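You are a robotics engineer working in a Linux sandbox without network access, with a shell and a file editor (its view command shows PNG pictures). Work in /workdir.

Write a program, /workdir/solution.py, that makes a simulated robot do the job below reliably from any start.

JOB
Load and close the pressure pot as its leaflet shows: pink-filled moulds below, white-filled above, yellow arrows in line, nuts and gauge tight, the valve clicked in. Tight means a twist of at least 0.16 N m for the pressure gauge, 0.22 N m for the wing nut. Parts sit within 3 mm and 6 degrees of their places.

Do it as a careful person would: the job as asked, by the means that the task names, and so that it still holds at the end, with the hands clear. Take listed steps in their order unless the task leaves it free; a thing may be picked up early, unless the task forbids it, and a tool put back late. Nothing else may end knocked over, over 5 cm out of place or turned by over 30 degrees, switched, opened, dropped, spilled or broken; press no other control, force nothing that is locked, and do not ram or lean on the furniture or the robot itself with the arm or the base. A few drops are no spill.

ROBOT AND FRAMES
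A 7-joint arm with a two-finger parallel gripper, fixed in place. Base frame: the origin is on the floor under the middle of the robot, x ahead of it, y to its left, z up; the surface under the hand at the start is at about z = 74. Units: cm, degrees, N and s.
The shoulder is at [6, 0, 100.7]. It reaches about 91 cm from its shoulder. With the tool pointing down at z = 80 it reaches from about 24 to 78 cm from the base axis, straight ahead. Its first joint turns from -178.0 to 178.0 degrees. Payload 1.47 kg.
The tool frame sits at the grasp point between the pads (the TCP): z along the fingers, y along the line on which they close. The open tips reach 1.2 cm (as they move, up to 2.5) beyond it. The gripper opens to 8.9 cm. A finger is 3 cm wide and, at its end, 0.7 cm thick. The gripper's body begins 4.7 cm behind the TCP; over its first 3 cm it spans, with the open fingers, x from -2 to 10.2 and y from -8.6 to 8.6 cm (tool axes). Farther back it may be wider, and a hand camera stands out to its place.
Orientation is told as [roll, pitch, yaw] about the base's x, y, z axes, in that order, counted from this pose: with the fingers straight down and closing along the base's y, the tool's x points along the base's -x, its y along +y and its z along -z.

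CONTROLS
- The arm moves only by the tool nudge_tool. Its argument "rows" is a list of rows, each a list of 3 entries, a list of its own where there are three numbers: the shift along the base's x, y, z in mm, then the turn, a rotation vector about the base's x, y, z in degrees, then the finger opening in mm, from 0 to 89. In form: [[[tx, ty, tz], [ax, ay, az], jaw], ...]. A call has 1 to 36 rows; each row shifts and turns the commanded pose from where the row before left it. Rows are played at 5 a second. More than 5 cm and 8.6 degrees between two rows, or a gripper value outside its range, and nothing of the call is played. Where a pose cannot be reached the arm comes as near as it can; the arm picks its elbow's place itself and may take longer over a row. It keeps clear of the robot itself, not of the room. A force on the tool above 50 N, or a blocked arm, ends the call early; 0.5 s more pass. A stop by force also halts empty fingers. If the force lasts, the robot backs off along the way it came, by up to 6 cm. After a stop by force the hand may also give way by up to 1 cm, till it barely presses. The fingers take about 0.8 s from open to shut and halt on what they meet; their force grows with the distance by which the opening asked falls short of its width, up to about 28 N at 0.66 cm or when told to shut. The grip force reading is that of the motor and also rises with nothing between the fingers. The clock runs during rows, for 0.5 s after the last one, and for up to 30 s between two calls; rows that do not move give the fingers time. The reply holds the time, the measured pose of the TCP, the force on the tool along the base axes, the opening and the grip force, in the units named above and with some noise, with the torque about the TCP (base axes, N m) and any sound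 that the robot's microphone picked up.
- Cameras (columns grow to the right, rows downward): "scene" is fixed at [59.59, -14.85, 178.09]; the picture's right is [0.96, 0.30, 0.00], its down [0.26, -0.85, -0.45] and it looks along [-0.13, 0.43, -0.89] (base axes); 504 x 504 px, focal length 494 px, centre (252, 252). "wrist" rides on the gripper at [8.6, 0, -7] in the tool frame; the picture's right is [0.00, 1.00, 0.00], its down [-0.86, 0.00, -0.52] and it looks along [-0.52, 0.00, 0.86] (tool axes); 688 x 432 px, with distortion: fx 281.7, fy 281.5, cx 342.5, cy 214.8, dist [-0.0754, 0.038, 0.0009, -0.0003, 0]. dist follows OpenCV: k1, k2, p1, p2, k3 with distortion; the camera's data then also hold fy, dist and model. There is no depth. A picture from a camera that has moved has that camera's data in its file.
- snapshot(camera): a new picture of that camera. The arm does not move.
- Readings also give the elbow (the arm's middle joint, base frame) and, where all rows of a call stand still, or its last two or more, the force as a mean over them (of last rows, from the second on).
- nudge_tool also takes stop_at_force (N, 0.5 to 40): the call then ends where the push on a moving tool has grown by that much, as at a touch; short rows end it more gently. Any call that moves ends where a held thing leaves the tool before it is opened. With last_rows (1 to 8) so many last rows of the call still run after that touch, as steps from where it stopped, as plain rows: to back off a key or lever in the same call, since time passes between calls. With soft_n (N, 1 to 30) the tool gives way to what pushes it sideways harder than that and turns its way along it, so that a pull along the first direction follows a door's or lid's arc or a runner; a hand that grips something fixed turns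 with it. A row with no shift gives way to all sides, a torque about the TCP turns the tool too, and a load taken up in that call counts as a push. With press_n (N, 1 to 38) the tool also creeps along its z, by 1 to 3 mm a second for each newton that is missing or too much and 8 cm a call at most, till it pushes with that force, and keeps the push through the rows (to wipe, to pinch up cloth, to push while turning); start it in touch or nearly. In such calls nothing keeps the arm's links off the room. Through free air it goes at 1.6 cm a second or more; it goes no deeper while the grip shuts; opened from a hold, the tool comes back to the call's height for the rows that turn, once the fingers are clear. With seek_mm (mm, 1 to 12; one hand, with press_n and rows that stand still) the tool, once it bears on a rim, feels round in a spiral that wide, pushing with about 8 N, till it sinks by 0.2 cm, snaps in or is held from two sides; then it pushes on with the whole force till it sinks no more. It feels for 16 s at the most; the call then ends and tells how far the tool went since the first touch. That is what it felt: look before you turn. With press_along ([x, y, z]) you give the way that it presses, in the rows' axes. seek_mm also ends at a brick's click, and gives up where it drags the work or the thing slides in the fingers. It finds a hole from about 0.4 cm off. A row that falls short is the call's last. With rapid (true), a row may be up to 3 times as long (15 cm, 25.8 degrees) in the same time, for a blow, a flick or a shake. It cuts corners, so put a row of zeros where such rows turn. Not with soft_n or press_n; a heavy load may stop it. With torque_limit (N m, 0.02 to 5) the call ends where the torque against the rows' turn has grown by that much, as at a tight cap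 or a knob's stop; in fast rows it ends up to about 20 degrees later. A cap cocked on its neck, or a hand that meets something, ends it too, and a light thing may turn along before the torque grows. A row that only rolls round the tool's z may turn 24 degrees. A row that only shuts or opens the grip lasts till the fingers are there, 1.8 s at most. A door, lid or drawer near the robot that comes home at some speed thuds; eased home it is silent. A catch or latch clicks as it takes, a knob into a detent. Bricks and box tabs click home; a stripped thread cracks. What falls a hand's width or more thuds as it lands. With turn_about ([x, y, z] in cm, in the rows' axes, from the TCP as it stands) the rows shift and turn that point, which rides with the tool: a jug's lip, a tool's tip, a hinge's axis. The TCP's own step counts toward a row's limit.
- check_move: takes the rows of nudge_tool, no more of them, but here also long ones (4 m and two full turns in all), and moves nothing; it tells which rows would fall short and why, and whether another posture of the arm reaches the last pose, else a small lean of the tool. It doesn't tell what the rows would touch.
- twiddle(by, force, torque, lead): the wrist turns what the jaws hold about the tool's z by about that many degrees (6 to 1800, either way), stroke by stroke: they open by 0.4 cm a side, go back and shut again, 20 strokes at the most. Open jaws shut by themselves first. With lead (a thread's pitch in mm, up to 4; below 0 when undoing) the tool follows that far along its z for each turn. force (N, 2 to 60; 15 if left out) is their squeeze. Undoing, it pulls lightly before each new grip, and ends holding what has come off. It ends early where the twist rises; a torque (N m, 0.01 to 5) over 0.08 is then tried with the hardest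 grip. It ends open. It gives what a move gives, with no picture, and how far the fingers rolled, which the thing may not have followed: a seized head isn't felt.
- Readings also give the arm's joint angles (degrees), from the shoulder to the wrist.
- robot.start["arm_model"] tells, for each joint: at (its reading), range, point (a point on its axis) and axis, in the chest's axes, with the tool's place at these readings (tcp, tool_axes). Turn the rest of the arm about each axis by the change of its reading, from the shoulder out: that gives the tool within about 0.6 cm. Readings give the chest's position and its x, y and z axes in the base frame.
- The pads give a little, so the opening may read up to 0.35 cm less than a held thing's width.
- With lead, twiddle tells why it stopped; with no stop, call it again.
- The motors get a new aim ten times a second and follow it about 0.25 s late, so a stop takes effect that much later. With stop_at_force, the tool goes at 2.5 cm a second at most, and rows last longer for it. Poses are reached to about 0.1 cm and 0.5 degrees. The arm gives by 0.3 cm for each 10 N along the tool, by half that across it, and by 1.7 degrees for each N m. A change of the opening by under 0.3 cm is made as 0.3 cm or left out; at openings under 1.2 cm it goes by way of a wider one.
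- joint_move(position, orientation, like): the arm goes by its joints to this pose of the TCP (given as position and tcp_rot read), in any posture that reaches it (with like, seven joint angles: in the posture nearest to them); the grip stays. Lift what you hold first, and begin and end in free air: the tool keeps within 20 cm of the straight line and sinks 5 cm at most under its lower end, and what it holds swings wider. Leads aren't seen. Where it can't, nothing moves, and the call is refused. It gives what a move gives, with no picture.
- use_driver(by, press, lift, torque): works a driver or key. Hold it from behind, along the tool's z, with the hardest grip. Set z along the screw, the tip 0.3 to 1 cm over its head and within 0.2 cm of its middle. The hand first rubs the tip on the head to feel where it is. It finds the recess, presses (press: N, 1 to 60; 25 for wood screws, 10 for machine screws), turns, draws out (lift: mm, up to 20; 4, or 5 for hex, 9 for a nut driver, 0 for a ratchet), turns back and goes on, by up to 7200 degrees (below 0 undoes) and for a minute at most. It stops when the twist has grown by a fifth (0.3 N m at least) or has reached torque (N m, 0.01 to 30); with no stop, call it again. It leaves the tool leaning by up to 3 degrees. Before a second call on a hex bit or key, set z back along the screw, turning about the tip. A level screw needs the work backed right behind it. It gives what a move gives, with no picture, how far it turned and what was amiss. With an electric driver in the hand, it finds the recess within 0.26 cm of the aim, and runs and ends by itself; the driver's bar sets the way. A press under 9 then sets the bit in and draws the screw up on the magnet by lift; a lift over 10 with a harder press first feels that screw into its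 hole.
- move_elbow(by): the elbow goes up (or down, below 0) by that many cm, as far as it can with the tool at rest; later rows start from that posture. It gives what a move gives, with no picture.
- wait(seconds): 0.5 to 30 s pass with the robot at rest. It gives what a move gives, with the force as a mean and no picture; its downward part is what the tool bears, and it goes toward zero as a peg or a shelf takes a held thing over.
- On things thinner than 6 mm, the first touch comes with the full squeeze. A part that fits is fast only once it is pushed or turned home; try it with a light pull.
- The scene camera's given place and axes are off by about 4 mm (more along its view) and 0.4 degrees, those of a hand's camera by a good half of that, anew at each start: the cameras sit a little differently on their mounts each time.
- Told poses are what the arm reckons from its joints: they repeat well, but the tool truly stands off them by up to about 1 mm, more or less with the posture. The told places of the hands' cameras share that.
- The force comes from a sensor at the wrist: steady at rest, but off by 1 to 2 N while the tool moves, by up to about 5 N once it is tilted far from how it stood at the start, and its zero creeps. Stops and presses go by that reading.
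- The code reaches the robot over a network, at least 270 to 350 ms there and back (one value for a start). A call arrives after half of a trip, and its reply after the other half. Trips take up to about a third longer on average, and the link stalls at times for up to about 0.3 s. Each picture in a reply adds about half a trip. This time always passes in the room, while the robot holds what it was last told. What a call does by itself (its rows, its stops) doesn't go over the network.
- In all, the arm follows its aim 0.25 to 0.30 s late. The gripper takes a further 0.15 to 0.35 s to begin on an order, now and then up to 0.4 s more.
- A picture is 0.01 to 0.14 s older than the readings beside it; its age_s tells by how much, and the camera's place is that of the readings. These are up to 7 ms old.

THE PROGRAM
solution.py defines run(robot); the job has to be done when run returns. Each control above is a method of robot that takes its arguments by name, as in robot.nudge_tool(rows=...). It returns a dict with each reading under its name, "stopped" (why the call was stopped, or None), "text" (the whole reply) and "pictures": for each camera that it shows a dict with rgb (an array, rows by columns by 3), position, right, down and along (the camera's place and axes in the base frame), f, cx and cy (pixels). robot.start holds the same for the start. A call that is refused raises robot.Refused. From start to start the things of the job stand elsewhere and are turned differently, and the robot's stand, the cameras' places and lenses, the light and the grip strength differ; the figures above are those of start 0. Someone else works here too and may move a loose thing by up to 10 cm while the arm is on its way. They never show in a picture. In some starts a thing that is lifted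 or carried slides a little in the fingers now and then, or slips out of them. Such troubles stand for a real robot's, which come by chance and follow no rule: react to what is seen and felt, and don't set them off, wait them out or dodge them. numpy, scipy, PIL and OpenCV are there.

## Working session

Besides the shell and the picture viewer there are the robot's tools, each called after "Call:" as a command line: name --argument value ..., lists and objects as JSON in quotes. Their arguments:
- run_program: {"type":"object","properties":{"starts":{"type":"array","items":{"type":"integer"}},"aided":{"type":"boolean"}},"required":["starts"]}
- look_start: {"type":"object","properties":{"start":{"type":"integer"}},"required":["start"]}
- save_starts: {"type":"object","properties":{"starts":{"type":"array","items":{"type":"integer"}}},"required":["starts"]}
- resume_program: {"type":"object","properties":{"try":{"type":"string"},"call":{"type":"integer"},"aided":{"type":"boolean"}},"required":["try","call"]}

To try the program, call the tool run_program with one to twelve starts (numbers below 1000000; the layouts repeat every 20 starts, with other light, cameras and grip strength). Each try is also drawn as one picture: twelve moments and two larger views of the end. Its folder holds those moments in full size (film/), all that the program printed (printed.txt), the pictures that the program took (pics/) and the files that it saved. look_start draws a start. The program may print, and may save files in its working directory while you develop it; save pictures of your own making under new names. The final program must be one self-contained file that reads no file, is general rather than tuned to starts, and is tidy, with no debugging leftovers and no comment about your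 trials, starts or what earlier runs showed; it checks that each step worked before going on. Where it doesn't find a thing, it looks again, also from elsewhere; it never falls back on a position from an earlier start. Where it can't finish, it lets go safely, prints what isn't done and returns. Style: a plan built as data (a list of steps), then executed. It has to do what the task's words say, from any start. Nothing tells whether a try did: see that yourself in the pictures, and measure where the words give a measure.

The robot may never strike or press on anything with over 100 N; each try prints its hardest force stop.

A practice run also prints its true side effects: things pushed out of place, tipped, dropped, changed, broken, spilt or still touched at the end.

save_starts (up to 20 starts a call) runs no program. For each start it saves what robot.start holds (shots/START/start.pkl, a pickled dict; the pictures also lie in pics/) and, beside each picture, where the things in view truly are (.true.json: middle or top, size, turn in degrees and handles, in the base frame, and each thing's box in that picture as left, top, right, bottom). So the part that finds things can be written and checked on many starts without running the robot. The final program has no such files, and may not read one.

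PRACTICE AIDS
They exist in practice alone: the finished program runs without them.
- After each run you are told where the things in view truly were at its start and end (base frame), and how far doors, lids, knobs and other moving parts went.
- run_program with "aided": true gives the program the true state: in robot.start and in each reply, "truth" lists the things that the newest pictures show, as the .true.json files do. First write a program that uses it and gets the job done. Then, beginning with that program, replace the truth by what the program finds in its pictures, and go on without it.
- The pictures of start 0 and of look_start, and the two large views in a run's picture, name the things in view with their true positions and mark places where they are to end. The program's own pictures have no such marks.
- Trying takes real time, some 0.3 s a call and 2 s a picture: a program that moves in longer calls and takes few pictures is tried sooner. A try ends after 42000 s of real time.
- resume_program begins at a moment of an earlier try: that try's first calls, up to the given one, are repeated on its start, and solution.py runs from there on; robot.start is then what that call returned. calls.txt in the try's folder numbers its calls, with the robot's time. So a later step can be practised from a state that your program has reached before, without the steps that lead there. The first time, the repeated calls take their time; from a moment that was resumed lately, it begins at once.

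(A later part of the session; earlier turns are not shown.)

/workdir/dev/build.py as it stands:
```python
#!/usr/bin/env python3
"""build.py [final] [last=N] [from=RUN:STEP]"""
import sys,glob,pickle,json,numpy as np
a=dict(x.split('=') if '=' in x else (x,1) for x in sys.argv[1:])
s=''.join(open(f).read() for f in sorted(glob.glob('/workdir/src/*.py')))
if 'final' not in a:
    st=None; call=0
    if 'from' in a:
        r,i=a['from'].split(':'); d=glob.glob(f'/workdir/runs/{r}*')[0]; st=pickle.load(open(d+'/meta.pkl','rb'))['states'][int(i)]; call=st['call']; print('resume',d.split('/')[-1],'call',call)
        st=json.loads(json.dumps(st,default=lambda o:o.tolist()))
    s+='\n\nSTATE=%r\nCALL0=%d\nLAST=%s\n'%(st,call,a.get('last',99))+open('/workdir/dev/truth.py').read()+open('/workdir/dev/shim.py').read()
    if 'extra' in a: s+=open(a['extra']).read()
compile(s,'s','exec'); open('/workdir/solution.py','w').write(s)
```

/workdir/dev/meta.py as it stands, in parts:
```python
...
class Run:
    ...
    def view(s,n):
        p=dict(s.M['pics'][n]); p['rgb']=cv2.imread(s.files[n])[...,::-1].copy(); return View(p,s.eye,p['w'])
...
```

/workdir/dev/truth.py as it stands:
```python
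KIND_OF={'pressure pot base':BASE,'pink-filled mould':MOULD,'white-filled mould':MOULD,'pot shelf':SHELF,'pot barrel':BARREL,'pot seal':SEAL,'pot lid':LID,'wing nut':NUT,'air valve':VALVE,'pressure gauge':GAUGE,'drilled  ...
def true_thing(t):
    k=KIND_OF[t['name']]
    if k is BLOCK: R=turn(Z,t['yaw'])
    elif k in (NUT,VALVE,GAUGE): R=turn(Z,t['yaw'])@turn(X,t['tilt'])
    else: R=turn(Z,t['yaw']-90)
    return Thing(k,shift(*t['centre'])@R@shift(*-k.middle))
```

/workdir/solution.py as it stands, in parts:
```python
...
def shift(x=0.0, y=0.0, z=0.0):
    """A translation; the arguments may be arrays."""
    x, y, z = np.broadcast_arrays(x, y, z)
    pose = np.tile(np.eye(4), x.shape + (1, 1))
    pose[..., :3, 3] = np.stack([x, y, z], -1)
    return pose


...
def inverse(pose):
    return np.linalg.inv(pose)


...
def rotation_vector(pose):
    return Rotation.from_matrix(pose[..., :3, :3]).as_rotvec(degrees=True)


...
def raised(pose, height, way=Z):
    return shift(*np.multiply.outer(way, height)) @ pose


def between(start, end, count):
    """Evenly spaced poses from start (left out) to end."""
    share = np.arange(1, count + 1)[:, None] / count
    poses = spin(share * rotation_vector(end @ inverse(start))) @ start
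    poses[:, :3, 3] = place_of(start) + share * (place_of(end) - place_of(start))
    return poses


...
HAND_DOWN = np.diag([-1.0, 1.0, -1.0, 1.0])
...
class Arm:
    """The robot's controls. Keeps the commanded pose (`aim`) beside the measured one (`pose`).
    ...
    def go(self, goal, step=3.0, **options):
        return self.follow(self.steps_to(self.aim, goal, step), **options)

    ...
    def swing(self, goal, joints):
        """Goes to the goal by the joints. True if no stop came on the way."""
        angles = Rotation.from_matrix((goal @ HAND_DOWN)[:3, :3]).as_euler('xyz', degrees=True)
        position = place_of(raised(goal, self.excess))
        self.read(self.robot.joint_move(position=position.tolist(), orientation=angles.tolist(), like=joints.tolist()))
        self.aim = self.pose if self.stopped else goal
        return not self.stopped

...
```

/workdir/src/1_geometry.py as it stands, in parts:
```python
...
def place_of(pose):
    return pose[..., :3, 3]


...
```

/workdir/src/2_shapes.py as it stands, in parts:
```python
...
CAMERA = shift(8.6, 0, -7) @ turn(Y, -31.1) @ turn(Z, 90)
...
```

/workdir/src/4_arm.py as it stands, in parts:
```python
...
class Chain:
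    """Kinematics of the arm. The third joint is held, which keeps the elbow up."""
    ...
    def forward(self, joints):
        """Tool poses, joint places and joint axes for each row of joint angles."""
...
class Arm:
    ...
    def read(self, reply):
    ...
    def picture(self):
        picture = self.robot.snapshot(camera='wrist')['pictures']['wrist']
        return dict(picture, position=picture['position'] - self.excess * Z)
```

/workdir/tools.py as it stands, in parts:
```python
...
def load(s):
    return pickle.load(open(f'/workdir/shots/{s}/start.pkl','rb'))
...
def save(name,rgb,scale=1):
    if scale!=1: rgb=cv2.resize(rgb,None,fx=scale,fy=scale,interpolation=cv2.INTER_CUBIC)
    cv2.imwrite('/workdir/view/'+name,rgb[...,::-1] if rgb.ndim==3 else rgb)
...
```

```bash
cd /workdir; dev/lg 033_start650 15 15 c | head -70 | cut -c1-220; echo ......; dev/lg 033_start755 17 17 c | head -64
```

```text
STEP 15 put a nut on its stud call 489 t1055 cpu55 mb260
   c490 1058s nudge 1r (0 0 0) 0° j89  > (41.74 55.33 89.94) F(-.3 .2 .4) Tz0.01 w8.83  
   c491 1060s joint  > (73.95 12.04 87.93) F(-.1 -.7 .3) Tz0.04 w8.83  
   c492 1064s nudge 4r (0 0 -57.9) 0° j89 {sf12} > (73.96 12.09 82.17) F(-.4 -.2 .4) Tz0.00 w8.83  
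 = locate (77.42 12.84 74.80) pink0.00 err()
 = next_carry w3.8 final0 tilt 20>20
   c494 1068s nudge 3r (0 0 37.9) 0° j89  > (73.94 12.04 85.93) F(-.7 -.5 .5) Tz0.02 w8.83  
   c495 1070s joint  > (78.14 12.05 85.85) F(-.4 -.1 .7) Tz0.02 w8.83  
   c496 1072s nudge 1r (0 0 0) 0° j50  > (78.14 12.04 85.87) F(-.4 -.2 .8) Tz0.02 w4.96  
   c497 1076s nudge 4r (0 0 -67.6) 0° j50 {sf12} > (78.14 12.06 79.20) F(-.4 0 .5) Tz0.03 w4.96  
  fit#90 pick nut [498] s0.73 n220 d(-.04 .01 0) (0 0 .6) 
   c499 1078s nudge 1r (-.1 .1 -7.3) 1° j50  > (78.12 12.09 78.35) F(-.5 -.3 .3) Tz0.02 w4.96  
   c500 1082s nudge 14r (.1 -.2 -20.2) 0° j50 {sf3} > (78.15 12.07 76.63) F(-.8 -.1 1.5) Tz0.04 w4.96 STOPF14
   c501 1083s nudge 1r (0 0 1.7) 0° j50  > (78.12 12.06 76.82) F(-.2 .2 .9) Tz0.02 w4.96  
   c502 1085s nudge 1r (0 0 0) 0° j0  > (78.12 12.06 76.82) F(-.7 .2 .8) Tz0.02 w3.79  
   c503 1087s wait {'seconds': .5} > (78.12 12.06 76.82) F(-.5 .2 .6) Tz0.01 w3.79  
   c504 1089s nudge 6r (0 0 20.0) 0° j0 {sf4} > (78.15 12.06 78.78) F(-.4 0 .3) Tz0.01 w3.79  
 > set_down
   c505 1092s nudge 8r (0 0 131.3) 0° j0  > (78.14 12.05 91.86) F(-.5 0 0) Tz0.01 w3.79  
   c506 1096s joint  > (7.92 60.32 91.91) F(-.5 .5 .3) Tz0.05 w3.79  
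   c507 1103s nudge 8r (0 0 -136.0) 0° j0 {sf12} > (7.83 60.34 78.28) F(-.5 -.1 .3) Tz0.03 w3.79  
   c508 1104s nudge 3r (.3 .4 -7.6) 0° j0 {sf4} > (7.84 60.41 77.55) F(-.6 .3 .6) Tz0.04 w3.79  
   c509 1107s nudge 11r (.2 -.3 -15.3) 1° j0 {sf4} > (7.94 60.44 76.79) F(-.2 .1 .9) Tz0.05 w3.79 STOPF9
 = lower -.04
   c510 1108s nudge 1r (0 0 0) 0° j50  > (7.94 60.44 76.79) F(-.3 .2 .5) Tz0.05 w4.96  
   c511 1110s nudge 3r (0 0 23.5) 0° j50  > (7.90 60.39 79.12) F(-.5 .5 .6) Tz0.06 w4.96  
   c512 1112s nudge 4r (0 0 67.9) 0° j50  > (7.88 60.42 85.90) F(-.7 .2 .5) Tz0.05 w4.96  
   c513 1113s nudge 1r (0 0 0) 0° j89  > (7.94 60.37 85.95) F(-.8 .3 .7) Tz0.04 w8.88  
   c514 1117s joint  > (8.80 56.50 85.92) F(0 .4 .6) Tz0.00 w8.88  
   c515 1119s nudge 3r (0 0 -38.2) 0° j89 {sf12} > (8.80 56.50 82.11) F(-.1 .2 .6) Tz0.01 w8.88  
 = locate (9.07 59.88 74.80) pink0.00 err()
 = next_carry w3.8 final0 tilt 62>28
   c517 1124s nudge 6r (0 0 98.2) 0° j89  > (8.80 56.45 91.92) F(-.1 .6 .1) Tz0.00 w8.88  
   c518 1126s joint  > (5.21 59.56 86.24) F(0 .3 .6) Tz-.04 w8.88  
   REFUSED joint_move it found no way there; nothing moved
   c519 1129s joint  > (6.79 60.42 87.68) F(-.6 -.6 .5) Tz0.06 w8.88  
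   REFUSED joint_move it found no way there; nothing moved
   c520 1131s joint  > (7.26 60.59 89.57) F(-.2 -.7 .7) Tz0.09 w8.88  
   REFUSED joint_move it found no way there; nothing moved
 > put_back
   c521 1133s nudge 4r (0 0 30.0) 0° j89  > (7.28 60.58 92.66) F(-.6 -.5 .8) Tz0.07 w8.88  
 > find_pot
   c522 1135s joint  > (44.56 45.43 102.94) F(-.1 -.1 .4) Tz0.01 w8.88  
   c524 1140s joint  > (42.57 47.03 102.96) F(-.3 1.0 .4) Tz0.01 w8.88  
  fit#91 track_pot lid [523, 525] s0.96 n597 d(-.01 .04 0) (0 0 .2) 
   c526 1143s joint  > (8.89 56.09 83.92) F(-.1 .2 0) Tz0.00 w8.88  
   c527 1144s nudge 1r (0 0 -17.9) 0° j89 {sf12} > (8.90 56.16 82.12) F(-.7 .8 .2) Tz-.04 w8.88  
 = locate (9.09 59.86 74.80) pink0.00 err()
 = next_carry w3.8 final0 tilt 62>28
   c529 1149s nudge 6r (0 0 97.9) 0° j89  > (8.88 56.12 91.93) F(-.3 .4 .4) Tz-.01 w8.88  
   c530 1152s joint  > (5.23 59.43 86.30) F(-.1 -.4 .1) Tz0.01 w8.88  
   REFUSED joint_move it found no way there; nothing moved
   c531 1154s joint  > (6.83 60.38 87.63) F(-.3 -.3 .5) Tz0.02 w8.88  
   REFUSED joint_move it found no way there; nothing moved
   c532 1156s joint  > (7.32 60.47 89.58) F(-.6 -1.0 .6) Tz0.12 w8.88  
   REFUSED joint_move it found no way there; nothing moved
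 > put_back
   c533 1158s nudge 4r (0 0 30.0) 0° j89  > (7.31 60.52 92.61) F(-.7 -.7 .5) Tz0.08 w8.88  
 > find_pot
   c534 1160s joint  > (44.57 45.41 102.90) F(-.1 0 .7) Tz-.01 w8.88  
   c536 1165s joint  > (42.52 47.07 102.93) F(-.2 .3 0) Tz0.01 w8.88  
  fit#92 track_pot lid [535, 537] s0.96 n594 d(.02 -.01 0) (0 0 0) 
   c538 1168s joint  > (8.84 56.09 83.94) F(-.2 .4 -.4) Tz0.01 w8.88  
   c539 1170s nudge 1r (0 0 -17.9) 0° j89 {sf12} > (8.84 56.15 82.13) F(-.3 .2 .2) Tz0.00 w8.88  
 = locate (9.09 59.87 74.80) pink0.00 err()
 = next_carry w3.8 final0 tilt 62>28
   c541 1174s nudge 6r (0 0 97.9) 0° j89  > (8.89 56.07 91.91) F(-.1 .3 .1) Tz0.01 w8.88  
   c542 1177s joint  > (5.26 59.46 86.36) F(-.6 -.1 .3) Tz-.01 w8.88  
   REFUSED joint_move it found no way there; nothing moved
   c543 1179s joint  > (6.75 60.39 87.64) F(-.6 -.4 .5) Tz0.03 w8.88  
......
STEP 17 put a nut on its stud call 652 t1414 cpu81 mb266
   c653 1416s nudge 1r (0 0 0) 0° j89  > (60.01 41.71 90.01) F(.1 .6 .2) Tz0.00 w8.88  
   c654 1419s joint  > (61.42 -1.89 84.04) F(.1 .7 .1) Tz-.05 w8.88  
   c655 1421s nudge 1r (0 0 -17.9) 0° j89 {sf12} > (61.44 -1.88 82.23) F(-.2 .4 .1) Tz-.03 w8.88  
 = locate (65.35 -2.11 74.80) pink0.00 err()
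 = next_carry w3.8 final0 tilt 0>0
   c657 1425s nudge 3r (0 0 37.9) 0° j89  > (61.41 -1.87 86.00) F(.4 .5 .3) Tz-.04 w8.88  
   c658 1428s joint  > (65.77 -1.45 86.00) F(.5 .7 .2) Tz0.01 w8.88  
   c659 1430s nudge 1r (0 0 0) 0° j50  > (65.77 -1.46 85.99) F(.3 .6 .1) Tz0.01 w5.00  
   c660 1434s nudge 5r (0 0 -71.5) 0° j50 {sf12} > (65.79 -1.56 78.81) F(.2 1.0 .3) Tz0.01 w5.00  
  fit#156 pick nut [661] s0.87 n228 d(-.02 -.02 0) (0 0 -.3) 
   c662 1436s nudge 1r (0 .3 -6.9) 0° j50  > (65.79 -1.49 78.20) F(0 .9 .4) Tz0.00 w5.00  
   c663 1440s nudge 15r (0 -.4 -22.1) 0° j50 {sf3} > (65.79 -1.47 76.29) F(-.3 .9 1.0) Tz-.01 w5.00 STOPF15
   c664 1441s nudge 1r (0 0 1.8) 0° j50  > (65.81 -1.46 76.52) F(0 .7 0) Tz0.01 w5.00  
   c665 1443s nudge 1r (0 0 0) 0° j0  > (65.79 -1.45 76.50) F(-.1 .8 0) Tz0.01 w3.81  
   c666 1444s wait {'seconds': .5} > (65.79 -1.45 76.50) F(.1 .9 .3) Tz0.01 w3.81  
   c667 1446s nudge 6r (0 0 20.0) 0° j0 {sf4} > (65.74 -1.47 78.50) F(.1 1.0 .1) Tz0.01 w3.81  
 > set_down
   c668 1448s nudge 7r (0 0 115.1) 0° j0  > (65.78 -1.48 84.66) F(0 .6 .3) Tz0.00 w2.51 stopped in row 4: the held thing left the tool; the commanded pose is  stopped in row 4: the held thin
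!! TROUBLE stopped in row 4: the held thing left the tool; the commanded pose is now the measured one
 > put_back
!! TROUBLE the nut slipped out
   c669 1450s nudge 1r (0 0 0) 0° j35  > (65.81 -1.48 84.66) F(.2 .7 .3) Tz0.01 w3.48  heard: thud
   c670 1451s nudge 4r (0 0 30.0) 0° j35  > (65.79 -1.49 87.66) F(0 1.0 -.1) Tz0.01 w3.48  
 > find_pot
   c671 1454s nudge 1r (0 0 0) 0° j89  > (65.78 -1.49 87.62) F(0 .6 .1) Tz0.01 w8.88  
   c672 1457s joint  > (51.84 42.32 102.88) F(.1 .4 .4) Tz-.01 w8.88  
   c674 1461s joint  > (50.17 44.09 102.89) F(1.0 .3 -.1) Tz0.05 w8.88  
  fit#157 track_pot lid [673, 675] s0.97 n547 d(.06 -.01 0) (0 0 0) 
   c676 1464s joint  > (61.66 -1.99 88.34) F(0 .7 0) Tz-.06 w8.88  
   c678 1468s joint  > (66.11 -5.60 88.43) F(.1 .8 0) Tz0.01 w8.88  
   c680 1473s joint  > (66.34 1.34 88.40) F(0 .8 0) Tz0.01 w8.88  
  fit#158 search_round nut [677, 679, 681] s0.20 n443 d(-.09 -.03 0) (0 0 29.8) 
  fit#159 search_round nut [677, 679, 681] s0.32 n38 d(.05 .28 0) (0 0 1.4) 
  fit#160 search_round nut [677, 679, 681] s0.26 n446 d(-.33 .17 0) (-.6 .6 13.2) 
  fit#161 search_round nut [677, 679, 681] s0.14 n431 d(-.09 -.29 0) (-.1 -.1 3.6) 
  fit#162 search_round nut [677, 679, 681] s0.25 n494 d(.02 -.40 0) (0 0 -6.6) 
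  fit#163 search_round nut [677, 679, 681] s0.11 n32 d(.02 .28 0) (0 0 -1.1) 
  fit#164 search_round nut [677, 679, 681] s0.00 n619 d(-.24 -.32 -.42) (-.1 .4 .2) 
  fit#165 search_round nut [677, 679, 681] s0.33 n441 d(-.03 -.21 .39) (4.0 -12.7 -12.8) 
  fit#166 search_round nut [677, 679, 681] s0.37 n465 d(.07 -.19 .60) (-10.1 2.7 -5.4) 
  fit#167 search_round nut [677, 679, 681] s0.30 n460 d(.91 -.13 1.57) (-14.4 -14.1 8.0) 
  fit#168 search_round nut [677, 679, 681] s0.40 n473 d(-.73 -.18 -.52) (-23.2 -7.5 16.2) 
  fit#169 search_round nut [677, 679, 681] s0.33 n447 d(0 -.30 .25) (.6 14.3 -9.5) 
  fit#170 search_round nut [677, 679, 681] s0.30 n463 d(.80 -.06 1.59) (-12.1 -8.4 4.1) 
  fit#171 search_round nut [677, 679, 681] s0.37 n465 d(.27 -.14 .59) (-7.8 8.1 -13.5) 
  fit#172 search_round nut [677, 679, 681] s0.27 n458 d(.44 .13 .75) (-1.0 -2.4 -18.6) 
  fit#173 search_round nut [677, 679, 681] s0.33 n459 d(-.40 -.18 -.24) (16.5 8.2 .9) 
  fit#174 search_round nut [677, 679, 681] s0.40 n431 d(.42 .23 -.04) (.6 15.8 17.0) 
  fit#175 search_round nut [677, 679, 681] s0.38 n466 d(-.81 .05 -1.03) (-27.7 1.5 25.3) 
  fit#176 search_round nut [677, 679, 681] s0.25 n400 d(-.41 -.34 -.81) (16.9 -13.7 -10.2) 
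 = search_round False (65.32 -2.08 74.80) tilt90 fallen1
   c682 1479s joint  > (61.58 -1.95 83.94) F(-.1 .4 .1) Tz-.02 w8.88  
   c683 1480s nudge 1r (0 0 -17.9) 0° j89 {sf12} > (61.59 -1.99 82.22) F(0 .5 .1) Tz-.03 w8.88  
   c685 1484s nudge 1r (0 0 17.9) 0° j89  > (61.53 -1.95 83.94) F(0 .6 0) Tz-.05 w8.88  
   c686 1486s joint  > (50.27 -25.43 105.89) F(0 .7 .2) Tz-.04 w8.88  
   c688 1489s joint  > (56.82 -4.55 105.97) F(-.1 .4 0) Tz-.02 w8.88  
   c690 1492s joint  > (53.86 17.36 105.96) F(0 .7 -.3) Tz-.03 w8.88  
   c692 1494s joint  > (42.01 36.00 105.98) F(.2 .5 .2) Tz-.01 w8.88  
   c694 1497s joint  > (23.53 47.90 105.98) F(.2 .8 .1) Tz0.01 w8.88  
   c696 1499s joint  > (1.59 50.75 105.97) F(0 .7 .1) Tz0.02 w8.88  
   c698 1509s joint  > (49.34 34.69 106.34) F(.1 .6 -.1) Tz-.02 w8.88  
   c699 1511s joint  > (63.02 -18.32 105.98) F(-.1 1.3 .2) Tz-.09 w8.88  
   c701 1514s joint  > (65.48 7.59 105.96) F(0 .7 -.1) Tz-.04 w8.88  
```

```bash
cd /workdir && dev/v <<'E'
exec(open('dev/meta.py').read())
r=Run('033_start755')
ims=[cv2.resize(r.view(n).picture['rgb'],None,fx=.7,fy=.7) for n in (656,677,679,681)]
T.save('a.png',np.vstack([np.hstack(ims[:2]),np.hstack(ims[2:])]))
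r=Run('033_start650')
for n in (517,518,519,520): 
    c=r.M['calls'][n]; print(n,c[0],c[1].get('like'),c[2]['joint angles'],c[2]['tcp_rot'],c[2]['elbow'])
ch=Chain(r.M['states'][2]['start']); print(ch.limits)
E
cat dev/slips.py; grep -c REFUSED runs/0[23]*/log.txt | grep -v ":0"
```

```text
517 nudge_tool None [87.2, 6.4, -0.1, 131.0, -0.6, 11.7, 0.6] [0.1, 30.8, -92.9] [6.4, 8.52, 129.21]
518 joint_move [98.21121853294993, 30.43089071955719, -0.29565217391304344, 94.6672806784388, -26.063752433430423, 57.86301565314652, 63.44242501506783] [97.3, 30.5, 0.8, 94.7, -26.8, 58.0, 64.0] [15.1, 16.3, -128.7] [3.51, 19.19, 123.31]
519 joint_move [103.2821552933147, 42.10371677779715, -0.14782608695652172, 76.99785485332436, -38.836826391942154, 80.35473178670568, 94.34540162705346] [103.2, 41.9, -0.1, 77.3, -39.0, 80.0, 94.4] [23.1, 35.1, -150.1] [0.71, 22.91, 119.0]
520 joint_move [105.96676887233134, 48.283448220394774, -0.06956521739130428, 67.64345294591084, -45.5990420170366, 92.262110916237, 110.70580100986938] [106.2, 48.3, -0.5, 67.9, -45.5, 91.9, 110.9] [18.2, 50.0, -166.2] [-1.0, 24.38, 116.32]
[[-175.          175.        ]
 [-116.          118.        ]
 [-175.          175.        ]
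 [  22.69832402  181.        ]
 [-175.          175.        ]
 [ -95.          178.        ]
 [-175.          175.        ]]
exec(open('/workdir/dev/meta.py').read())
import os
for d in sorted(sum([glob.glob(f'/workdir/runs/{p}*') for p in RUNS],[])):
    M=pickle.load(open(d+'/meta.pkl','rb')); C=M['calls']; ks=sorted(C); L=open(d+'/log.txt').read().split('\n')
    for i,l in enumerate(L):
        if 'slipped out' not in l: continue
        name=l.split('the ')[1].split(' slipped')[0]; n=int([x for x in L[:i] if x.startswith('   c')][-1].split()[0][1:]); step=[x for x in L[:i] if x.startswith('STEP')][-1].split()[1]
        o=C[n][2]; p=np.array(o['position']); land=None
        before=[m for m in sorted(M['pics']) if m<n][-1]
        for m in [m for m in sorted(M['pics']) if m>n][:12]:
            c=[t for t in M['pics'][m]['truth'] if KIND_OF.get(t['name']) and KIND_OF[t['name']].name==name and not any(length(np.array(t['centre'])-u['centre'])<.3 for q in M['pics'] if q<n-0 and q>n-60 for u in M['pics'][q]['truth'] if u['name']==t['name'] and name in('wing nut','mould'))]
            if c: land=min(c,key=lambda t:length((np.array(t['centre'])-p)[:2])); break
        print(d.split('/')[-1],step,name,'c%d'%n,C[n][0][:5],p.round(0),'->',land and (land['centre'],'tilt',land['tilt'],'d%.1f'%length((np.array(land['centre'])-p)[:2])))
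runs/022_start0/log.txt:5
runs/022_start1/log.txt:5
runs/022_start13/log.txt:1
runs/022_start15/log.txt:5
runs/022_start2/log.txt:5
runs/022_start3/log.txt:9
runs/022_start7/log.txt:2
runs/023_start13/log.txt:1
runs/024_start10/log.txt:2
runs/024_start14/log.txt:1
runs/027_start132/log.txt:1
runs/027_start48/log.txt:1
runs/031_start400/log.txt:1
runs/031_start442/log.txt:2
runs/031_start484/log.txt:1
runs/031_start526/log.txt:1
runs/032_start10/log.txt:3
runs/032_start11/log.txt:5
runs/032_start9/log.txt:5
runs/033_start650/log.txt:24
runs/033_start692/log.txt:1
runs/033_start734/log.txt:1
```

View /workdir/view/a.png

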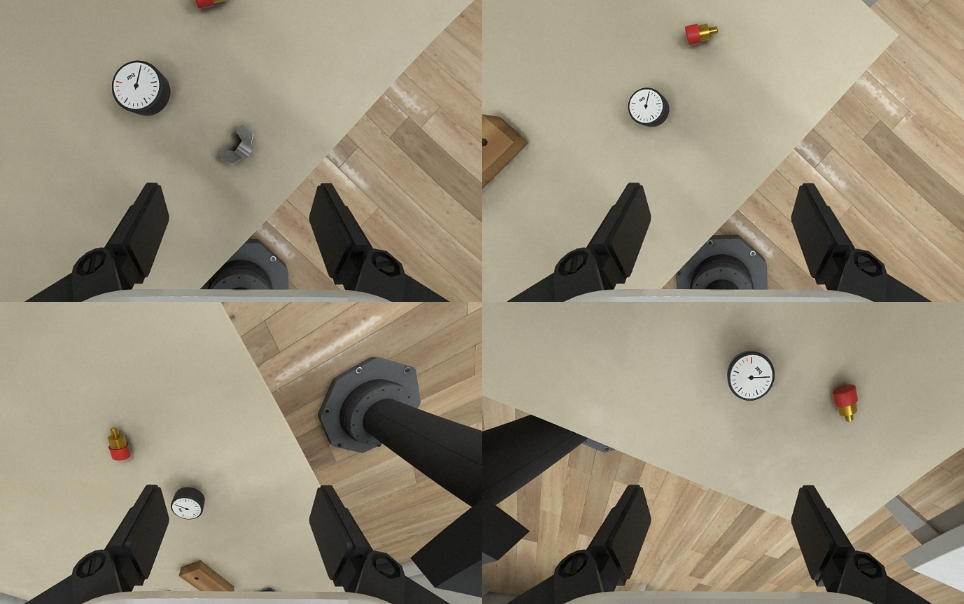

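```bash
cd /workdir && (echo "RUNS=['022','023','024','027','028','029','031']"; cat dev/slips.py) | dev/v 2>&1 | cut -c1-150; grep -h "REFUSED" runs/0[23]*/log.txt | cut -c1-120 | sort | uniq -c
```

```text
022_start1 13 wing nut c434 nudge [42. 46. 91.] -> ([58.6, 52.6, 74.8], 'tilt', 90, 'd17.8')
022_start1 24 gauge c1268 nudge [ 69. -23.  90.] -> ([66.5, -21.7, 76.1], 'tilt', 92, 'd2.8')
022_start2 5 mould c118 nudge [38. 27. 87.] -> ([38.4, 26.6, 74.8], 'tilt', 0, 'd0.7')
022_start4 17 wing nut c585 joint [53. -4. 90.] -> ([59.0, -7.3, 75.1], 'tilt', 0, 'd6.5')
022_start5 4 shelf c95 joint [23. 44. 95.] -> ([26.1, 45.6, 80.0], 'tilt', 40, 'd3.2')
022_start6 4 shelf c106 nudge [16. 54. 91.] -> ([15.9, 53.5, 76.9], 'tilt', 0, 'd0.5')
022_start6 4 shelf c124 nudge [16. 53. 89.] -> ([15.7, 53.9, 76.9], 'tilt', 0, 'd0.6')
022_start6 15 wing nut c579 joint [53. 28. 90.] -> ([53.0, 26.9, 75.1], 'tilt', 0, 'd0.8')
022_start7 15 wing nut c479 nudge [67.  1. 89.] -> ([57.5, -0.1, 74.8], 'tilt', 90, 'd9.8')
022_start7 17 wing nut c734 nudge [75. -6. 84.] -> ([74.7, -4.4, 74.8], 'tilt', 90, 'd2.1')
022_start7 17 wing nut c759 nudge [31. 50. 77.] -> ([29.8, 47.4, 75.1], 'tilt', 0, 'd2.4')
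024_start10 2 mould c37 nudge [23. 44. 89.] -> ([25.9, 49.5, 74.8], 'tilt', 180, 'd6.2')
024_start12 2 mould c41 nudge [50.  6. 90.] -> ([52.1, 9.6, 75.4], 'tilt', 0, 'd4.2')
024_start12 4 shelf c116 nudge [27. 45. 94.] -> ([23.9, 45.2, 77.7], 'tilt', 9, 'd3.5')
024_start12 5 mould c167 nudge [27. 56. 89.] -> ([19.6, 58.7, 74.8], 'tilt', 0, 'd7.9')
024_start14 2 mould c39 nudge [38. 19. 89.] -> None
024_start8 2 mould c40 nudge [39. 40. 91.] -> ([40.3, 40.4, 75.7], 'tilt', 21, 'd1.2')
027_start176 13 wing nut c369 joint [13. 57. 90.] -> ([12.7, 57.3, 74.8], 'tilt', 90, 'd0.9')
027_start69 13 wing nut c382 joint [13. 60. 96.] -> ([31.5, 50.6, 74.8], 'tilt', 90, 'd20.3')
027_start69 13 wing nut c414 nudge [31. 51. 79.] -> ([56.8, 7.8, 74.8], 'tilt', 90, 'd49.8')
027_start69 15 wing nut c599 joint [55. 17. 90.] -> ([54.6, 15.9, 75.1], 'tilt', 0, 'd0.8')
027_start90 3 mould c111 nudge [41. 43. 81.] -> ([40.8, 43.1, 76.8], 'tilt', 3, 'd0.1')
027_start90 13 wing nut c474 nudge [ 8. 59. 85.] -> ([8.9, 55.8, 74.7], 'tilt', 121, 'd3.1')
028_start259 11 wing nut c327 nudge [ 9. 58. 83.] -> ([6.4, 58.3, 75.1], 'tilt', 0, 'd2.3')
028_start259 13 wing nut c483 nudge [ 9. 58. 78.] -> ([7.9, 58.1, 75.1], 'tilt', 0, 'd0.9')
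028_start259 17 wing nut c1343 nudge [ 9. 58. 79.] -> ([10.4, 57.4, 74.8], 'tilt', 90, 'd1.7')
028_start259 17 wing nut c2187 nudge [ 9. 58. 84.] -> ([14.9, 53.7, 74.8], 'tilt', 90, 'd7.4')
028_start260 11 wing nut c254 nudge [63. 18. 86.] -> ([51.1, 14.0, 74.8], 'tilt', 90, 'd12.7')
028_start260 11 wing nut c282 joint [60. 17. 86.] -> ([79.0, 4.9, 75.1], 'tilt', 0, 'd22.6')
028_start260 11 wing nut c326 nudge [79.  5. 90.] -> ([77.1, 7.2, 74.8], 'tilt', 90, 'd3.3')
028_start260 11 wing nut c373 joint [73. 12. 87.] -> ([74.4, 4.4, 74.8], 'tilt', 90, 'd7.5')
028_start260 11 wing nut c401 joint [61. 18. 86.] -> ([59.0, 19.8, 75.1], 'tilt', 0, 'd3.3')
028_start260 13 wing nut c542 nudge [62. 17. 85.] -> ([61.2, 21.3, 74.8], 'tilt', 90, 'd4.2')
028_start260 13 wing nut c570 nudge [61. 22. 85.] -> ([59.3, 21.5, 74.8], 'tilt', 90, 'd1.8')
028_start260 13 wing nut c711 nudge [61. 18. 82.] -> ([64.1, 16.2, 75.1], 'tilt', 0, 'd3.2')
028_start260 15 wing nut c1376 nudge [61. 18. 84.] -> ([58.9, 16.4, 74.8], 'tilt', 90, 'd2.7')
028_start281 9 seal c214 joint [51. 44. 90.] -> ([50.8, 46.6, 74.5], 'tilt', 0, 'd2.2')
028_start281 11 wing nut c314 nudge [42. 41. 78.] -> ([43.3, 40.6, 74.8], 'tilt', 90, 'd1.0')
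028_start281 11 wing nut c411 nudge [42. 41. 84.] -> ([43.9, 42.7, 74.7], 'tilt', 121, 'd2.6')
028_start281 11 wing nut c438 nudge [45. 43. 86.] -> ([54.0, 42.6, 74.8], 'tilt', 90, 'd9.5')
028_start281 11 wing nut c536 nudge [44. 48. 84.] -> ([37.4, 47.9, 74.8], 'tilt', 90, 'd6.1')
028_start281 11 wing nut c1171 nudge [ 63. -14.  84.] -> ([59.7, -14.2, 74.7], 'tilt', 121, 'd3.6')
028_start323 2 mould c170 nudge [54. 42. 81.] -> ([51.6, 43.0, 77.0], 'tilt', 0, 'd2.2')
028_start323 11 wing nut c1634 nudge [59.  6. 85.] -> ([59.8, 7.4, 75.1], 'tilt', 0, 'd1.5')
028_start323 15 wing nut c1979 nudge [20. 53. 85.] -> ([20.3, 49.0, 74.8], 'tilt', 90, 'd3.6')
028_start345 8 barrel c170 joint [21. 55. 96.] -> ([22.3, 64.5, 81.6], 'tilt', 90, 'd9.1')
031_start400 13 wing nut c403 nudge [62. 17. 78.] -> ([60.9, 17.8, 74.8], 'tilt', 90, 'd1.6')
031_start463 22 valve c1035 nudge [19. 49. 82.] -> ([23.2, 60.2, 75.9], 'tilt', 180, 'd11.9')
031_start463 22 valve c1643 nudge [20. 54. 81.] -> ([20.1, 53.9, 75.9], 'tilt', 180, 'd0.1')
031_start505 11 wing nut c266 nudge [60. 33. 78.] -> ([60.6, 34.2, 74.7], 'tilt', 121, 'd1.3')
031_start505 17 wing nut c646 joint [11. 56. 90.] -> ([7.5, 69.1, 74.8], 'tilt', 90, 'd13.4')
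031_start505 22 valve c1025 joint [53. 11. 94.] -> ([40.2, 15.1, 75.1], 'tilt', 91, 'd13.1')
     82    REFUSED joint_move it found no way there; nothing moved
```

```bash
cd /workdir && dev/v <<'E'
exec(open('dev/meta.py').read())
import re
for d in sorted(glob.glob('runs/03[123]*')):
    L=open(d+'/log.txt').read().split('\n'); M=None
    for i,l in enumerate(L):
        if 'REFUSED' in l and not (d.endswith('650') and i>1000):
            M=M or pickle.load(open(d+'/meta.pkl','rb'))
            b=[x for x in L[:i] if x.startswith('   c')][-1]; n=int(b.split()[0][1:]); C=M['calls']
            n=max(k for k in C if k<=n); nx=sorted(k for k in C if k>n)[:2]
            print(d[-12:],n,np.round(C[n][2]['joint angles']).astype(int),[(C[k][0][:1],np.round(C[k][2]['joint angles']).astype(int).tolist()) for k in nx])
E
```

```text
031_start400 1158 [ 18  55   4  58  55  51 -90] [('j', [28, 47, 3, 66, 46, 63, -9]), ('j', [39, 39, 2, 76, 39, 74, 71])]
031_start442 1212 [ 21  30 -20  99 -98  -4 108] [('j', [13, 30, 3, 95, -83, 26, 61]), ('j', [25, 32, 2, 90, -67, 45, 22])]
031_start442 1212 [ 21  30 -20  99 -98  -4 108] [('j', [13, 30, 3, 95, -83, 26, 61]), ('j', [25, 32, 2, 90, -67, 45, 22])]
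031_start484 1008 [ -26    8   -2  126  108   16 -120] [('j', [-11, 23, -2, 102, 72, 49, -30]), ('j', [2, 37, 0, 78, 36, 81, 61])]
031_start526 1120 [ 29  -9   1 162  -1 -25   1] [('j', [29, 3, 2, 141, 11, 0, 16]), ('j', [30, 13, 3, 120, 18, 26, 34])]
/032_start10 90 [-1 36  0 85 34 65 72] [('j', [9, 37, 1, 83, 12, 58, -33]), ('j', [21, 38, 0, 80, -9, 52, -139])]
/032_start10 134 [-1 35  0 86 34 64 72] [('j', [8, 33, 2, 93, 3, 45, -31]), ('j', [19, 31, 2, 99, -27, 28, -134])]
/032_start10 275 [-1 36  0 85 34 64 72] [('j', [8, 33, 2, 93, 6, 44, -37]), ('j', [21, 30, -1, 100, -19, 26, -146])]
/032_start11 44 [23 63  0 46 -6 41 10] [('j', [23, 44, -1, 83, 9, 15, 87]), ('j', [22, 26, 1, 119, 28, -11, 157])]
/032_start11 158 [-6 43  0 70 20 90 40] [('j', [8, 46, 1, 66, -3, 76, -29]), ('j', [23, 50, 2, 61, -25, 63, -99])]
/032_start11 511 [ -9  -4  -2 144 -60 -20  45] [('j', [-6, 0, 4, 136, -50, -7, 30]), ('j', [7, 5, 1, 130, -31, 5, 6])]
/032_start11 511 [ -9  -4  -2 144 -60 -20  45] [('j', [-6, 0, 4, 136, -50, -7, 30]), ('j', [7, 5, 1, 130, -31, 5, 6])]
/032_start11 566 [-10   1   3 150 -33 -25  20] [('j', [15, 6, -1, 140, -7, -8, -13]), ('j', [35, 10, -1, 130, 19, 9, -44])]
s/032_start9 114 [-8 35 -1 84 27 78 52] [('j', [5, 46, 2, 66, 8, 71, -45]), ('j', [20, 56, 2, 50, -10, 65, -140])]
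s/032_start9 136 [  17   39   -2   91 -118    0  119] [('j', [10, 40, 6, 88, -88, 25, 63]), ('j', [11, 41, 4, 83, -65, 46, 19])]
s/032_start9 136 [  17   39   -2   91 -118    0  119] [('j', [10, 40, 6, 88, -88, 25, 63]), ('j', [11, 41, 4, 83, -65, 46, 19])]
s/032_start9 184 [-9 36  0 83 26 78 51] [('j', [5, 39, 2, 81, 2, 56, -45]), ('j', [21, 43, 0, 79, -20, 35, -141])]
s/032_start9 253 [-9 36  0 84 26 78 52] [('j', [4, 39, 2, 82, 3, 55, -49]), ('j', [20, 42, 1, 80, -17, 34, -148])]
033_start650 518 [ 97  30   1  95 -27  58  64] [('j', [103, 42, 0, 77, -39, 80, 94]), ('j', [106, 48, 0, 68, -46, 92, 111])]
033_start650 519 [103  42   0  77 -39  80  94] [('j', [106, 48, 0, 68, -46, 92, 111]), ('n', [106, 46, -1, 66, -45, 94, 109])]
033_start650 520 [106  48   0  68 -46  92 111] [('n', [106, 46, -1, 66, -45, 94, 109]), ('j', [57, 17, -2, 88, -14, 69, 68])]
033_start650 530 [ 97  30   1  95 -27  58  64] [('j', [103, 42, 0, 77, -39, 80, 95]), ('j', [106, 48, 0, 68, -45, 92, 111])]
033_start650 531 [103  42   0  77 -39  80  95] [('j', [106, 48, 0, 68, -45, 92, 111]), ('n', [106, 47, -1, 66, -45, 95, 108])]
033_start650 532 [106  48   0  68 -45  92 111] [('n', [106, 47, -1, 66, -45, 95, 108]), ('j', [57, 17, -2, 87, -14, 69, 68])]
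033_start650 542 [ 97  30   1  95 -27  58  64] [('j', [103, 42, 0, 77, -39, 81, 94]), ('j', [106, 48, -1, 68, -46, 92, 111])]
033_start650 543 [103  42   0  77 -39  81  94] [('j', [106, 48, -1, 68, -46, 92, 111]), ('n', [106, 46, -1, 67, -46, 94, 109])]
033_start650 544 [106  48  -1  68 -46  92 111] [('n', [106, 46, -1, 67, -46, 94, 109]), ('j', [57, 18, -2, 87, -15, 69, 68])]
033_start650 554 [ 97  30   1  95 -27  58  64] [('j', [103, 42, 0, 77, -39, 80, 94]), ('j', [106, 48, 0, 68, -45, 92, 111])]
033_start650 555 [103  42   0  77 -39  80  94] [('j', [106, 48, 0, 68, -45, 92, 111]), ('n', [106, 47, 0, 66, -45, 95, 108])]
033_start650 556 [106  48   0  68 -45  92 111] [('n', [106, 47, 0, 66, -45, 95, 108]), ('j', [57, 18, -2, 87, -15, 69, 68])]
033_start650 566 [ 97  30   1  95 -27  58  64] [('j', [103, 42, 0, 77, -39, 80, 94]), ('j', [106, 48, 0, 68, -46, 92, 111])]
033_start650 567 [103  42   0  77 -39  80  94] [('j', [106, 48, 0, 68, -46, 92, 111]), ('n', [106, 46, 0, 66, -46, 95, 108])]
033_start650 568 [106  48   0  68 -46  92 111] [('n', [106, 46, 0, 66, -46, 95, 108]), ('j', [57, 17, -2, 88, -15, 68, 68])]
033_start650 578 [ 97  30   1  95 -27  58  64] [('j', [103, 42, 0, 77, -39, 80, 95]), ('j', [106, 48, 0, 68, -45, 92, 110])]
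033_start650 579 [103  42   0  77 -39  80  95] [('j', [106, 48, 0, 68, -45, 92, 110]), ('n', [106, 46, -1, 66, -45, 94, 108])]
033_start650 580 [106  48   0  68 -45  92 110] [('n', [106, 46, -1, 66, -45, 94, 108]), ('j', [57, 18, -3, 87, -15, 69, 68])]
033_start650 590 [ 97  30   1  95 -27  58  64] [('j', [103, 42, 0, 77, -39, 80, 95]), ('j', [106, 48, 0, 67, -45, 92, 111])]
033_start650 591 [103  42   0  77 -39  80  95] [('j', [106, 48, 0, 67, -45, 92, 111]), ('n', [106, 47, 0, 66, -45, 95, 108])]
033_start650 592 [106  48   0  67 -45  92 111] [('n', [106, 47, 0, 66, -45, 95, 108]), ('j', [56, 17, -2, 87, -15, 69, 68])]
033_start650 602 [ 98  30   1  95 -27  58  64] [('j', [103, 42, 0, 77, -39, 80, 95]), ('j', [106, 48, 0, 68, -46, 92, 111])]
033_start650 603 [103  42   0  77 -39  80  95] [('j', [106, 48, 0, 68, -46, 92, 111]), ('n', [106, 46, 0, 67, -46, 94, 108])]
033_start650 604 [106  48   0  68 -46  92 111] [('n', [106, 46, 0, 67, -46, 94, 108]), ('j', [57, 17, -2, 88, -15, 69, 68])]
033_start692 1138 [  -2    2    0  134 -106   19  123] [('j', [32, 17, 2, 110, -70, 53, 37]), ('j', [69, 31, 2, 86, -33, 86, -49])]
033_start734 1104 [ -1   4   3 147 -18 -24  11] [('j', [15, 12, 0, 130, -24, 1, -10]), ('j', [28, 19, 1, 113, -30, 26, -31])]
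```

```bash
cd /workdir && dev/v <<'E'
exec(open('dev/meta.py').read())
r=Run('033_start650')
ch=Chain(r.M['states'][2]['start'])
J=np.array([r.M['calls'][n][1]['like'] for n in (518,519,520)]); print(J)
j=J[2]+(J[2]-J[1]); tool,pl,ax=ch.forward(np.vstack([J,j])); print(j.round(0)); print(pl[-1].round(1)); print(place_of(tool).round(1)); print(place_of(tool@CAMERA).round(1))
a=cv2.imread(sorted(glob.glob('runs/033_start650/film/*'))[-1])[...,::-1]; print(sorted(glob.glob('runs/033_start650/film/*')),a.shape)
b=cv2.imread('shots/10/pics/000_scene.png') if glob.glob('shots/10/pics/000_scene.png') else None
T.save('a.png',np.hstack([cv2.resize(a,(int(a.shape[1]*504/a.shape[0]),504)),b[...,::-1]]))
E
```

```text
[[ 9.82112185e+01  3.04308907e+01 -2.95652174e-01  9.46672807e+01
  -2.60637524e+01  5.78630157e+01  6.34424250e+01]
 [ 1.03282155e+02  4.21037168e+01 -1.47826087e-01  7.69978549e+01
  -3.88368264e+01  8.03547318e+01  9.43454016e+01]
 [ 1.05966769e+02  4.82834482e+01 -6.95652174e-02  6.76434529e+01
  -4.55990420e+01  9.22621109e+01  1.10705801e+02]]
[109.  54.   0.  58. -52. 104. 127.]
[[  6.    0.  100.7]
 [  6.    0.  100.7]
 [ -1.6  22.6 117.7]
 [ -2.6  25.5 113.5]
 [-13.7  58.3 107.4]
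 [-13.7  58.3 107.4]
 [ -5.8  63.   99.1]]
[[ 5.2 59.6 86.3]
 [ 6.7 60.4 87.7]
 [ 7.3 60.6 89.7]
 [ 7.2 60.2 92.3]]
[[  7.8  65.7  95.2]
 [  8.3  64.5  97.9]
 [  7.2  62.8 100.5]
 [  4.9  60.4 103.1]]
['runs/033_start650/film/00_0s.png', 'runs/033_start650/film/01_53s.png', 'runs/033_start650/film/02_101s.png', 'runs/033_start650/film/03_150s.png', 'runs/033_start650/film/04_209s.png', 'runs/033_start650/film/05_294s.png', 'runs/033_start650/film/06_459s.png', 'runs/033_start650/film/07_638s.png', 'runs/033_start650/film/08_791s.png', 'runs/033_start650/film/09_928s.png', 'runs/033_start650/film/10_1145s.png', 'runs/033_start650/film/11_1321s.png'] (400, 640, 3)
```

View /workdir/view/a.png

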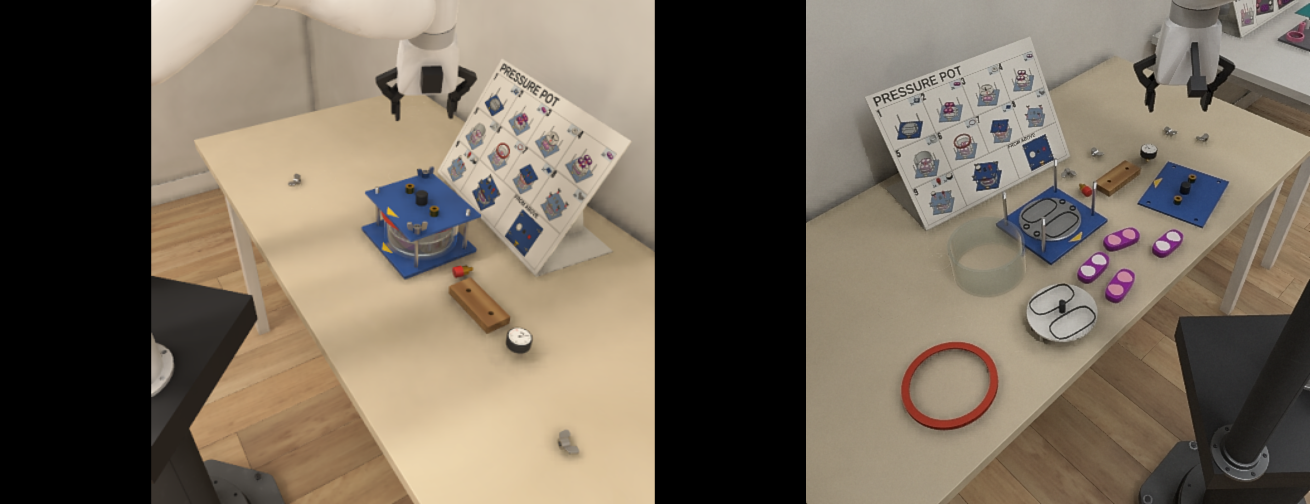

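```bash
cd /workdir && python3 dev/build.py final && python3 - <<'E'
import pickle,json,numpy as np
M=pickle.load(open('runs/033_start650/meta.pkl','rb')); st=json.loads(json.dumps(M['states'][2]['start'],default=lambda o:o.tolist()))
J=np.array([M['calls'][n][1]['like'] for n in (518,519,520)])
open('solution.py','a').write('''

def run(robot):
    class P: pass
    p=P(); p.start=dict(robot.start,**%r); p.nudge_tool=robot.nudge_tool; p.joint_move=robot.joint_move
    arm=Arm(p); J=np.array(%r); j=J[2]+(J[2]-J[1])*1.0; ch=arm.chain; here=arm.pose; j0=arm.joints
    goal=ch.forward(j[None])[0][0]
    def tr(name,g,jj):
        try: arm.swing(g,jj); print(name,'ok',arm.joints.round(0)); arm.swing(here,j0)
        except robot.Refused as e: print(name,'refused',e)
    print(Rotation.from_matrix((goal@HAND_DOWN)[:3,:3]).as_euler('xyz',degrees=True))
    P_=between(here,goal,4); B=np.concatenate([[here],P_[:-1]])
    rows=[[(10*(place_of(a)-place_of(b))).tolist(),rotation_vector(a@inverse(b)).tolist(),89] for a,b in zip(P_,B)]
    print(robot.check_move(rows=rows)['text'][:400])
    tr('same',goal,j)
    for f in (.5,.8,.9,1.1): jj=J[2]+(J[2]-J[1])*f; tr(f,ch.forward(jj[None])[0][0],jj)
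    tr('up',raised(goal,3),j); tr('down',raised(goal,-3),j); tr('x+',shift(4,0,0)@goal,j); tr('y-',shift(0,-4,0)@goal,j)
    print(arm.go(goal,stop_at_force=8),arm.joints.round(0),place_of(arm.pose-goal))
''' % (st,J.tolist()))
E
```

```text
(no output)
```

Call:
resume_program --try "033_start650" --call 520

```text
start 650: the program ran to its end; ended at 1141 s after 13 calls; force stops 0; side effects: none; picture: runs/034_start650/film.png
truly, at the start (base frame, cm): pressure pot base middle [42.5, 45.5, 79.4], turned -45.0 degrees; pot shelf middle [16.1, 44.1, 76.9], turned -56.0 degrees; pink-filled mould middle [23.8, 32.2, 74.8], turned -33.0 degrees; pink-filled mould middle [36.7, 30.5, 74.8], turned -64.0 degrees; white-filled mould middle [35.3, 20.7, 74.8], turned -46.0 degrees; white-filled mould middle [28.7, 37.2, 74.8], turned -40.0 degrees; pot barrel middle [29.7, 58.7, 77.7], turned 45.0 degrees; pot seal middle [2.9, 63.7, 74.5], turned -106.0 degrees; pot lid middle [52.4, 13.9, 75.4], turned 148.0 degrees; pressure gauge middle [65.5, 20.8, 75.8], turned 159.0 degrees; air valve middle [53.4, 37.6, 75.1], turned -62.0 degrees; wing nut middle [74.1, 4.8, 74.8], turned 118.0 degrees; wing nut middle [68.3, 33.7, 74.8], turned 39.0 degrees; wing nut middle [77.4, 13.1, 74.8], turned 43.0 degrees; wing nut middle [59.9, 41.2, 74.8], turned -76.0 degrees; drilled block middle [57.6, 29.3, 74.9], turned -45.0 degrees
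truly, at the end (base frame, cm): pressure pot base middle [42.5, 45.5, 79.4], turned -45.0 degrees; pot shelf middle [43.0, 45.9, 78.7], turned 135.0 degrees; pink-filled mould middle [40.5, 43.6, 76.6], turned -45.0 degrees; pink-filled mould middle [45.3, 48.1, 76.6], turned 135.0 degrees; white-filled mould middle [40.6, 43.5, 79.6], turned 135.0 degrees; pot barrel middle [43.0, 45.9, 78.9], turned 103.0 degrees; pot seal middle [43.0, 45.9, 82.5], turned -121.0 degrees; pot lid middle [42.9, 45.9, 84.5], turned -45.0 degrees; pressure gauge middle [65.5, 20.8, 75.8], turned 159.0 degrees; air valve middle [53.4, 37.6, 75.1], turned -62.0 degrees; wing nut middle [74.1, 4.8, 74.8], turned 118.0 degrees; wing nut middle [41.5, 55.5, 84.9], turned 33.0 degrees; wing nut middle [8.9, 60.0, 74.8], turned -101.0 degrees; wing nut middle [44.3, 36.3, 84.9], turned -162.0 degrees
[ -3.9258459   63.09770416 163.60547651]
every row is in reach
same refused it found no way there; nothing moved
0.5 refused it found no way there; nothing moved
0.8 refused it found no way there; nothing moved
0.9 refused it found no way there; nothing moved
1.1 refused it found no way there; nothing moved
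up refused it found no way there; nothing moved
down refused it found no way there; nothing moved
x+ ok [105.  51.  -1.  64. -53. 100. 127.]
y- ok [104.  45.   8.  74. -55. 103. 134.]
True [106.  55.   5.  58. -56. 106. 128.] [-0.088712   -0.00182421  0.01427546]
```

```bash
cd /workdir && dev/v <<'E'
for s in range(20):
    st=T.load(s); p=st['pictures']['scene']; print(s,np.round(p['position']),np.round(p['along'],2),np.round(st['chest position'],1))
exec(open('dev/meta.py').read())
r=Run('033_start650')
ns=sorted(r.M['pics'])[:6]
ims=[cv2.resize(r.view(n).picture['rgb'],None,fx=.6,fy=.6) for n in ns]
T.save('a.png',np.vstack([np.hstack(ims[:3]),np.hstack(ims[3:])]))
E
```

```text
0 [ 60. -15. 178.] [-0.13  0.43 -0.89] [  0.    0.  100.7]
1 [-20. 116. 172.] [ 0.5  -0.62 -0.61] [  0.   -0.  100.7]
2 [-31.  48. 176.] [ 0.63 -0.09 -0.78] [  0.   -0.  100.7]
3 [ 43. -33. 175.] [-0.    0.51 -0.86] [ -0.    0.  100.7]
4 [-25. 116. 170.] [ 0.54 -0.6  -0.58] [  0.   -0.  100.7]
5 [ 73. -90. 209.] [-0.19  0.68 -0.71] [ -0.    0.  100.7]
6 [-79.  76. 165.] [ 0.79 -0.2  -0.58] [ -0.   -0.  100.7]
7 [ 59. -50. 198.] [-0.01  0.56 -0.83] [  0.    0.  100.7]
8 [-28.  84. 160.] [ 0.56 -0.37 -0.74] [  0.   -0.  100.7]
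9 [ 73. -40. 144.] [-0.26  0.7  -0.66] [ -0.   -0.  100.7]
10 [-44.  46. 157.] [ 0.69 -0.02 -0.72] [  0.    0.  100.7]
11 [-41.  63. 166.] [ 0.7  -0.15 -0.7 ] [  0.    0.  100.7]
12 [ 40. -29. 170.] [-0.01  0.55 -0.83] [ -0.   -0.  100.7]
13 [ 61. -36. 154.] [-0.12  0.67 -0.74] [ -0.   -0.  100.7]
14 [ 52. -34. 165.] [ 0.    0.61 -0.79] [  0.   -0.  100.7]
15 [-52.  81. 190.] [ 0.62 -0.28 -0.74] [  0.   -0.  100.7]
16 [ 61. -20. 167.] [-0.23  0.5  -0.83] [ -0.   -0.  100.7]
17 [-13.  94. 150.] [ 0.59 -0.55 -0.59] [  0.   -0.  100.7]
18 [-48.  59. 146.] [ 0.79 -0.11 -0.61] [ -0.   -0.  100.7]
19 [ 50. -81. 164.] [-0.06  0.81 -0.58] [ -0.    0.  100.7]
```

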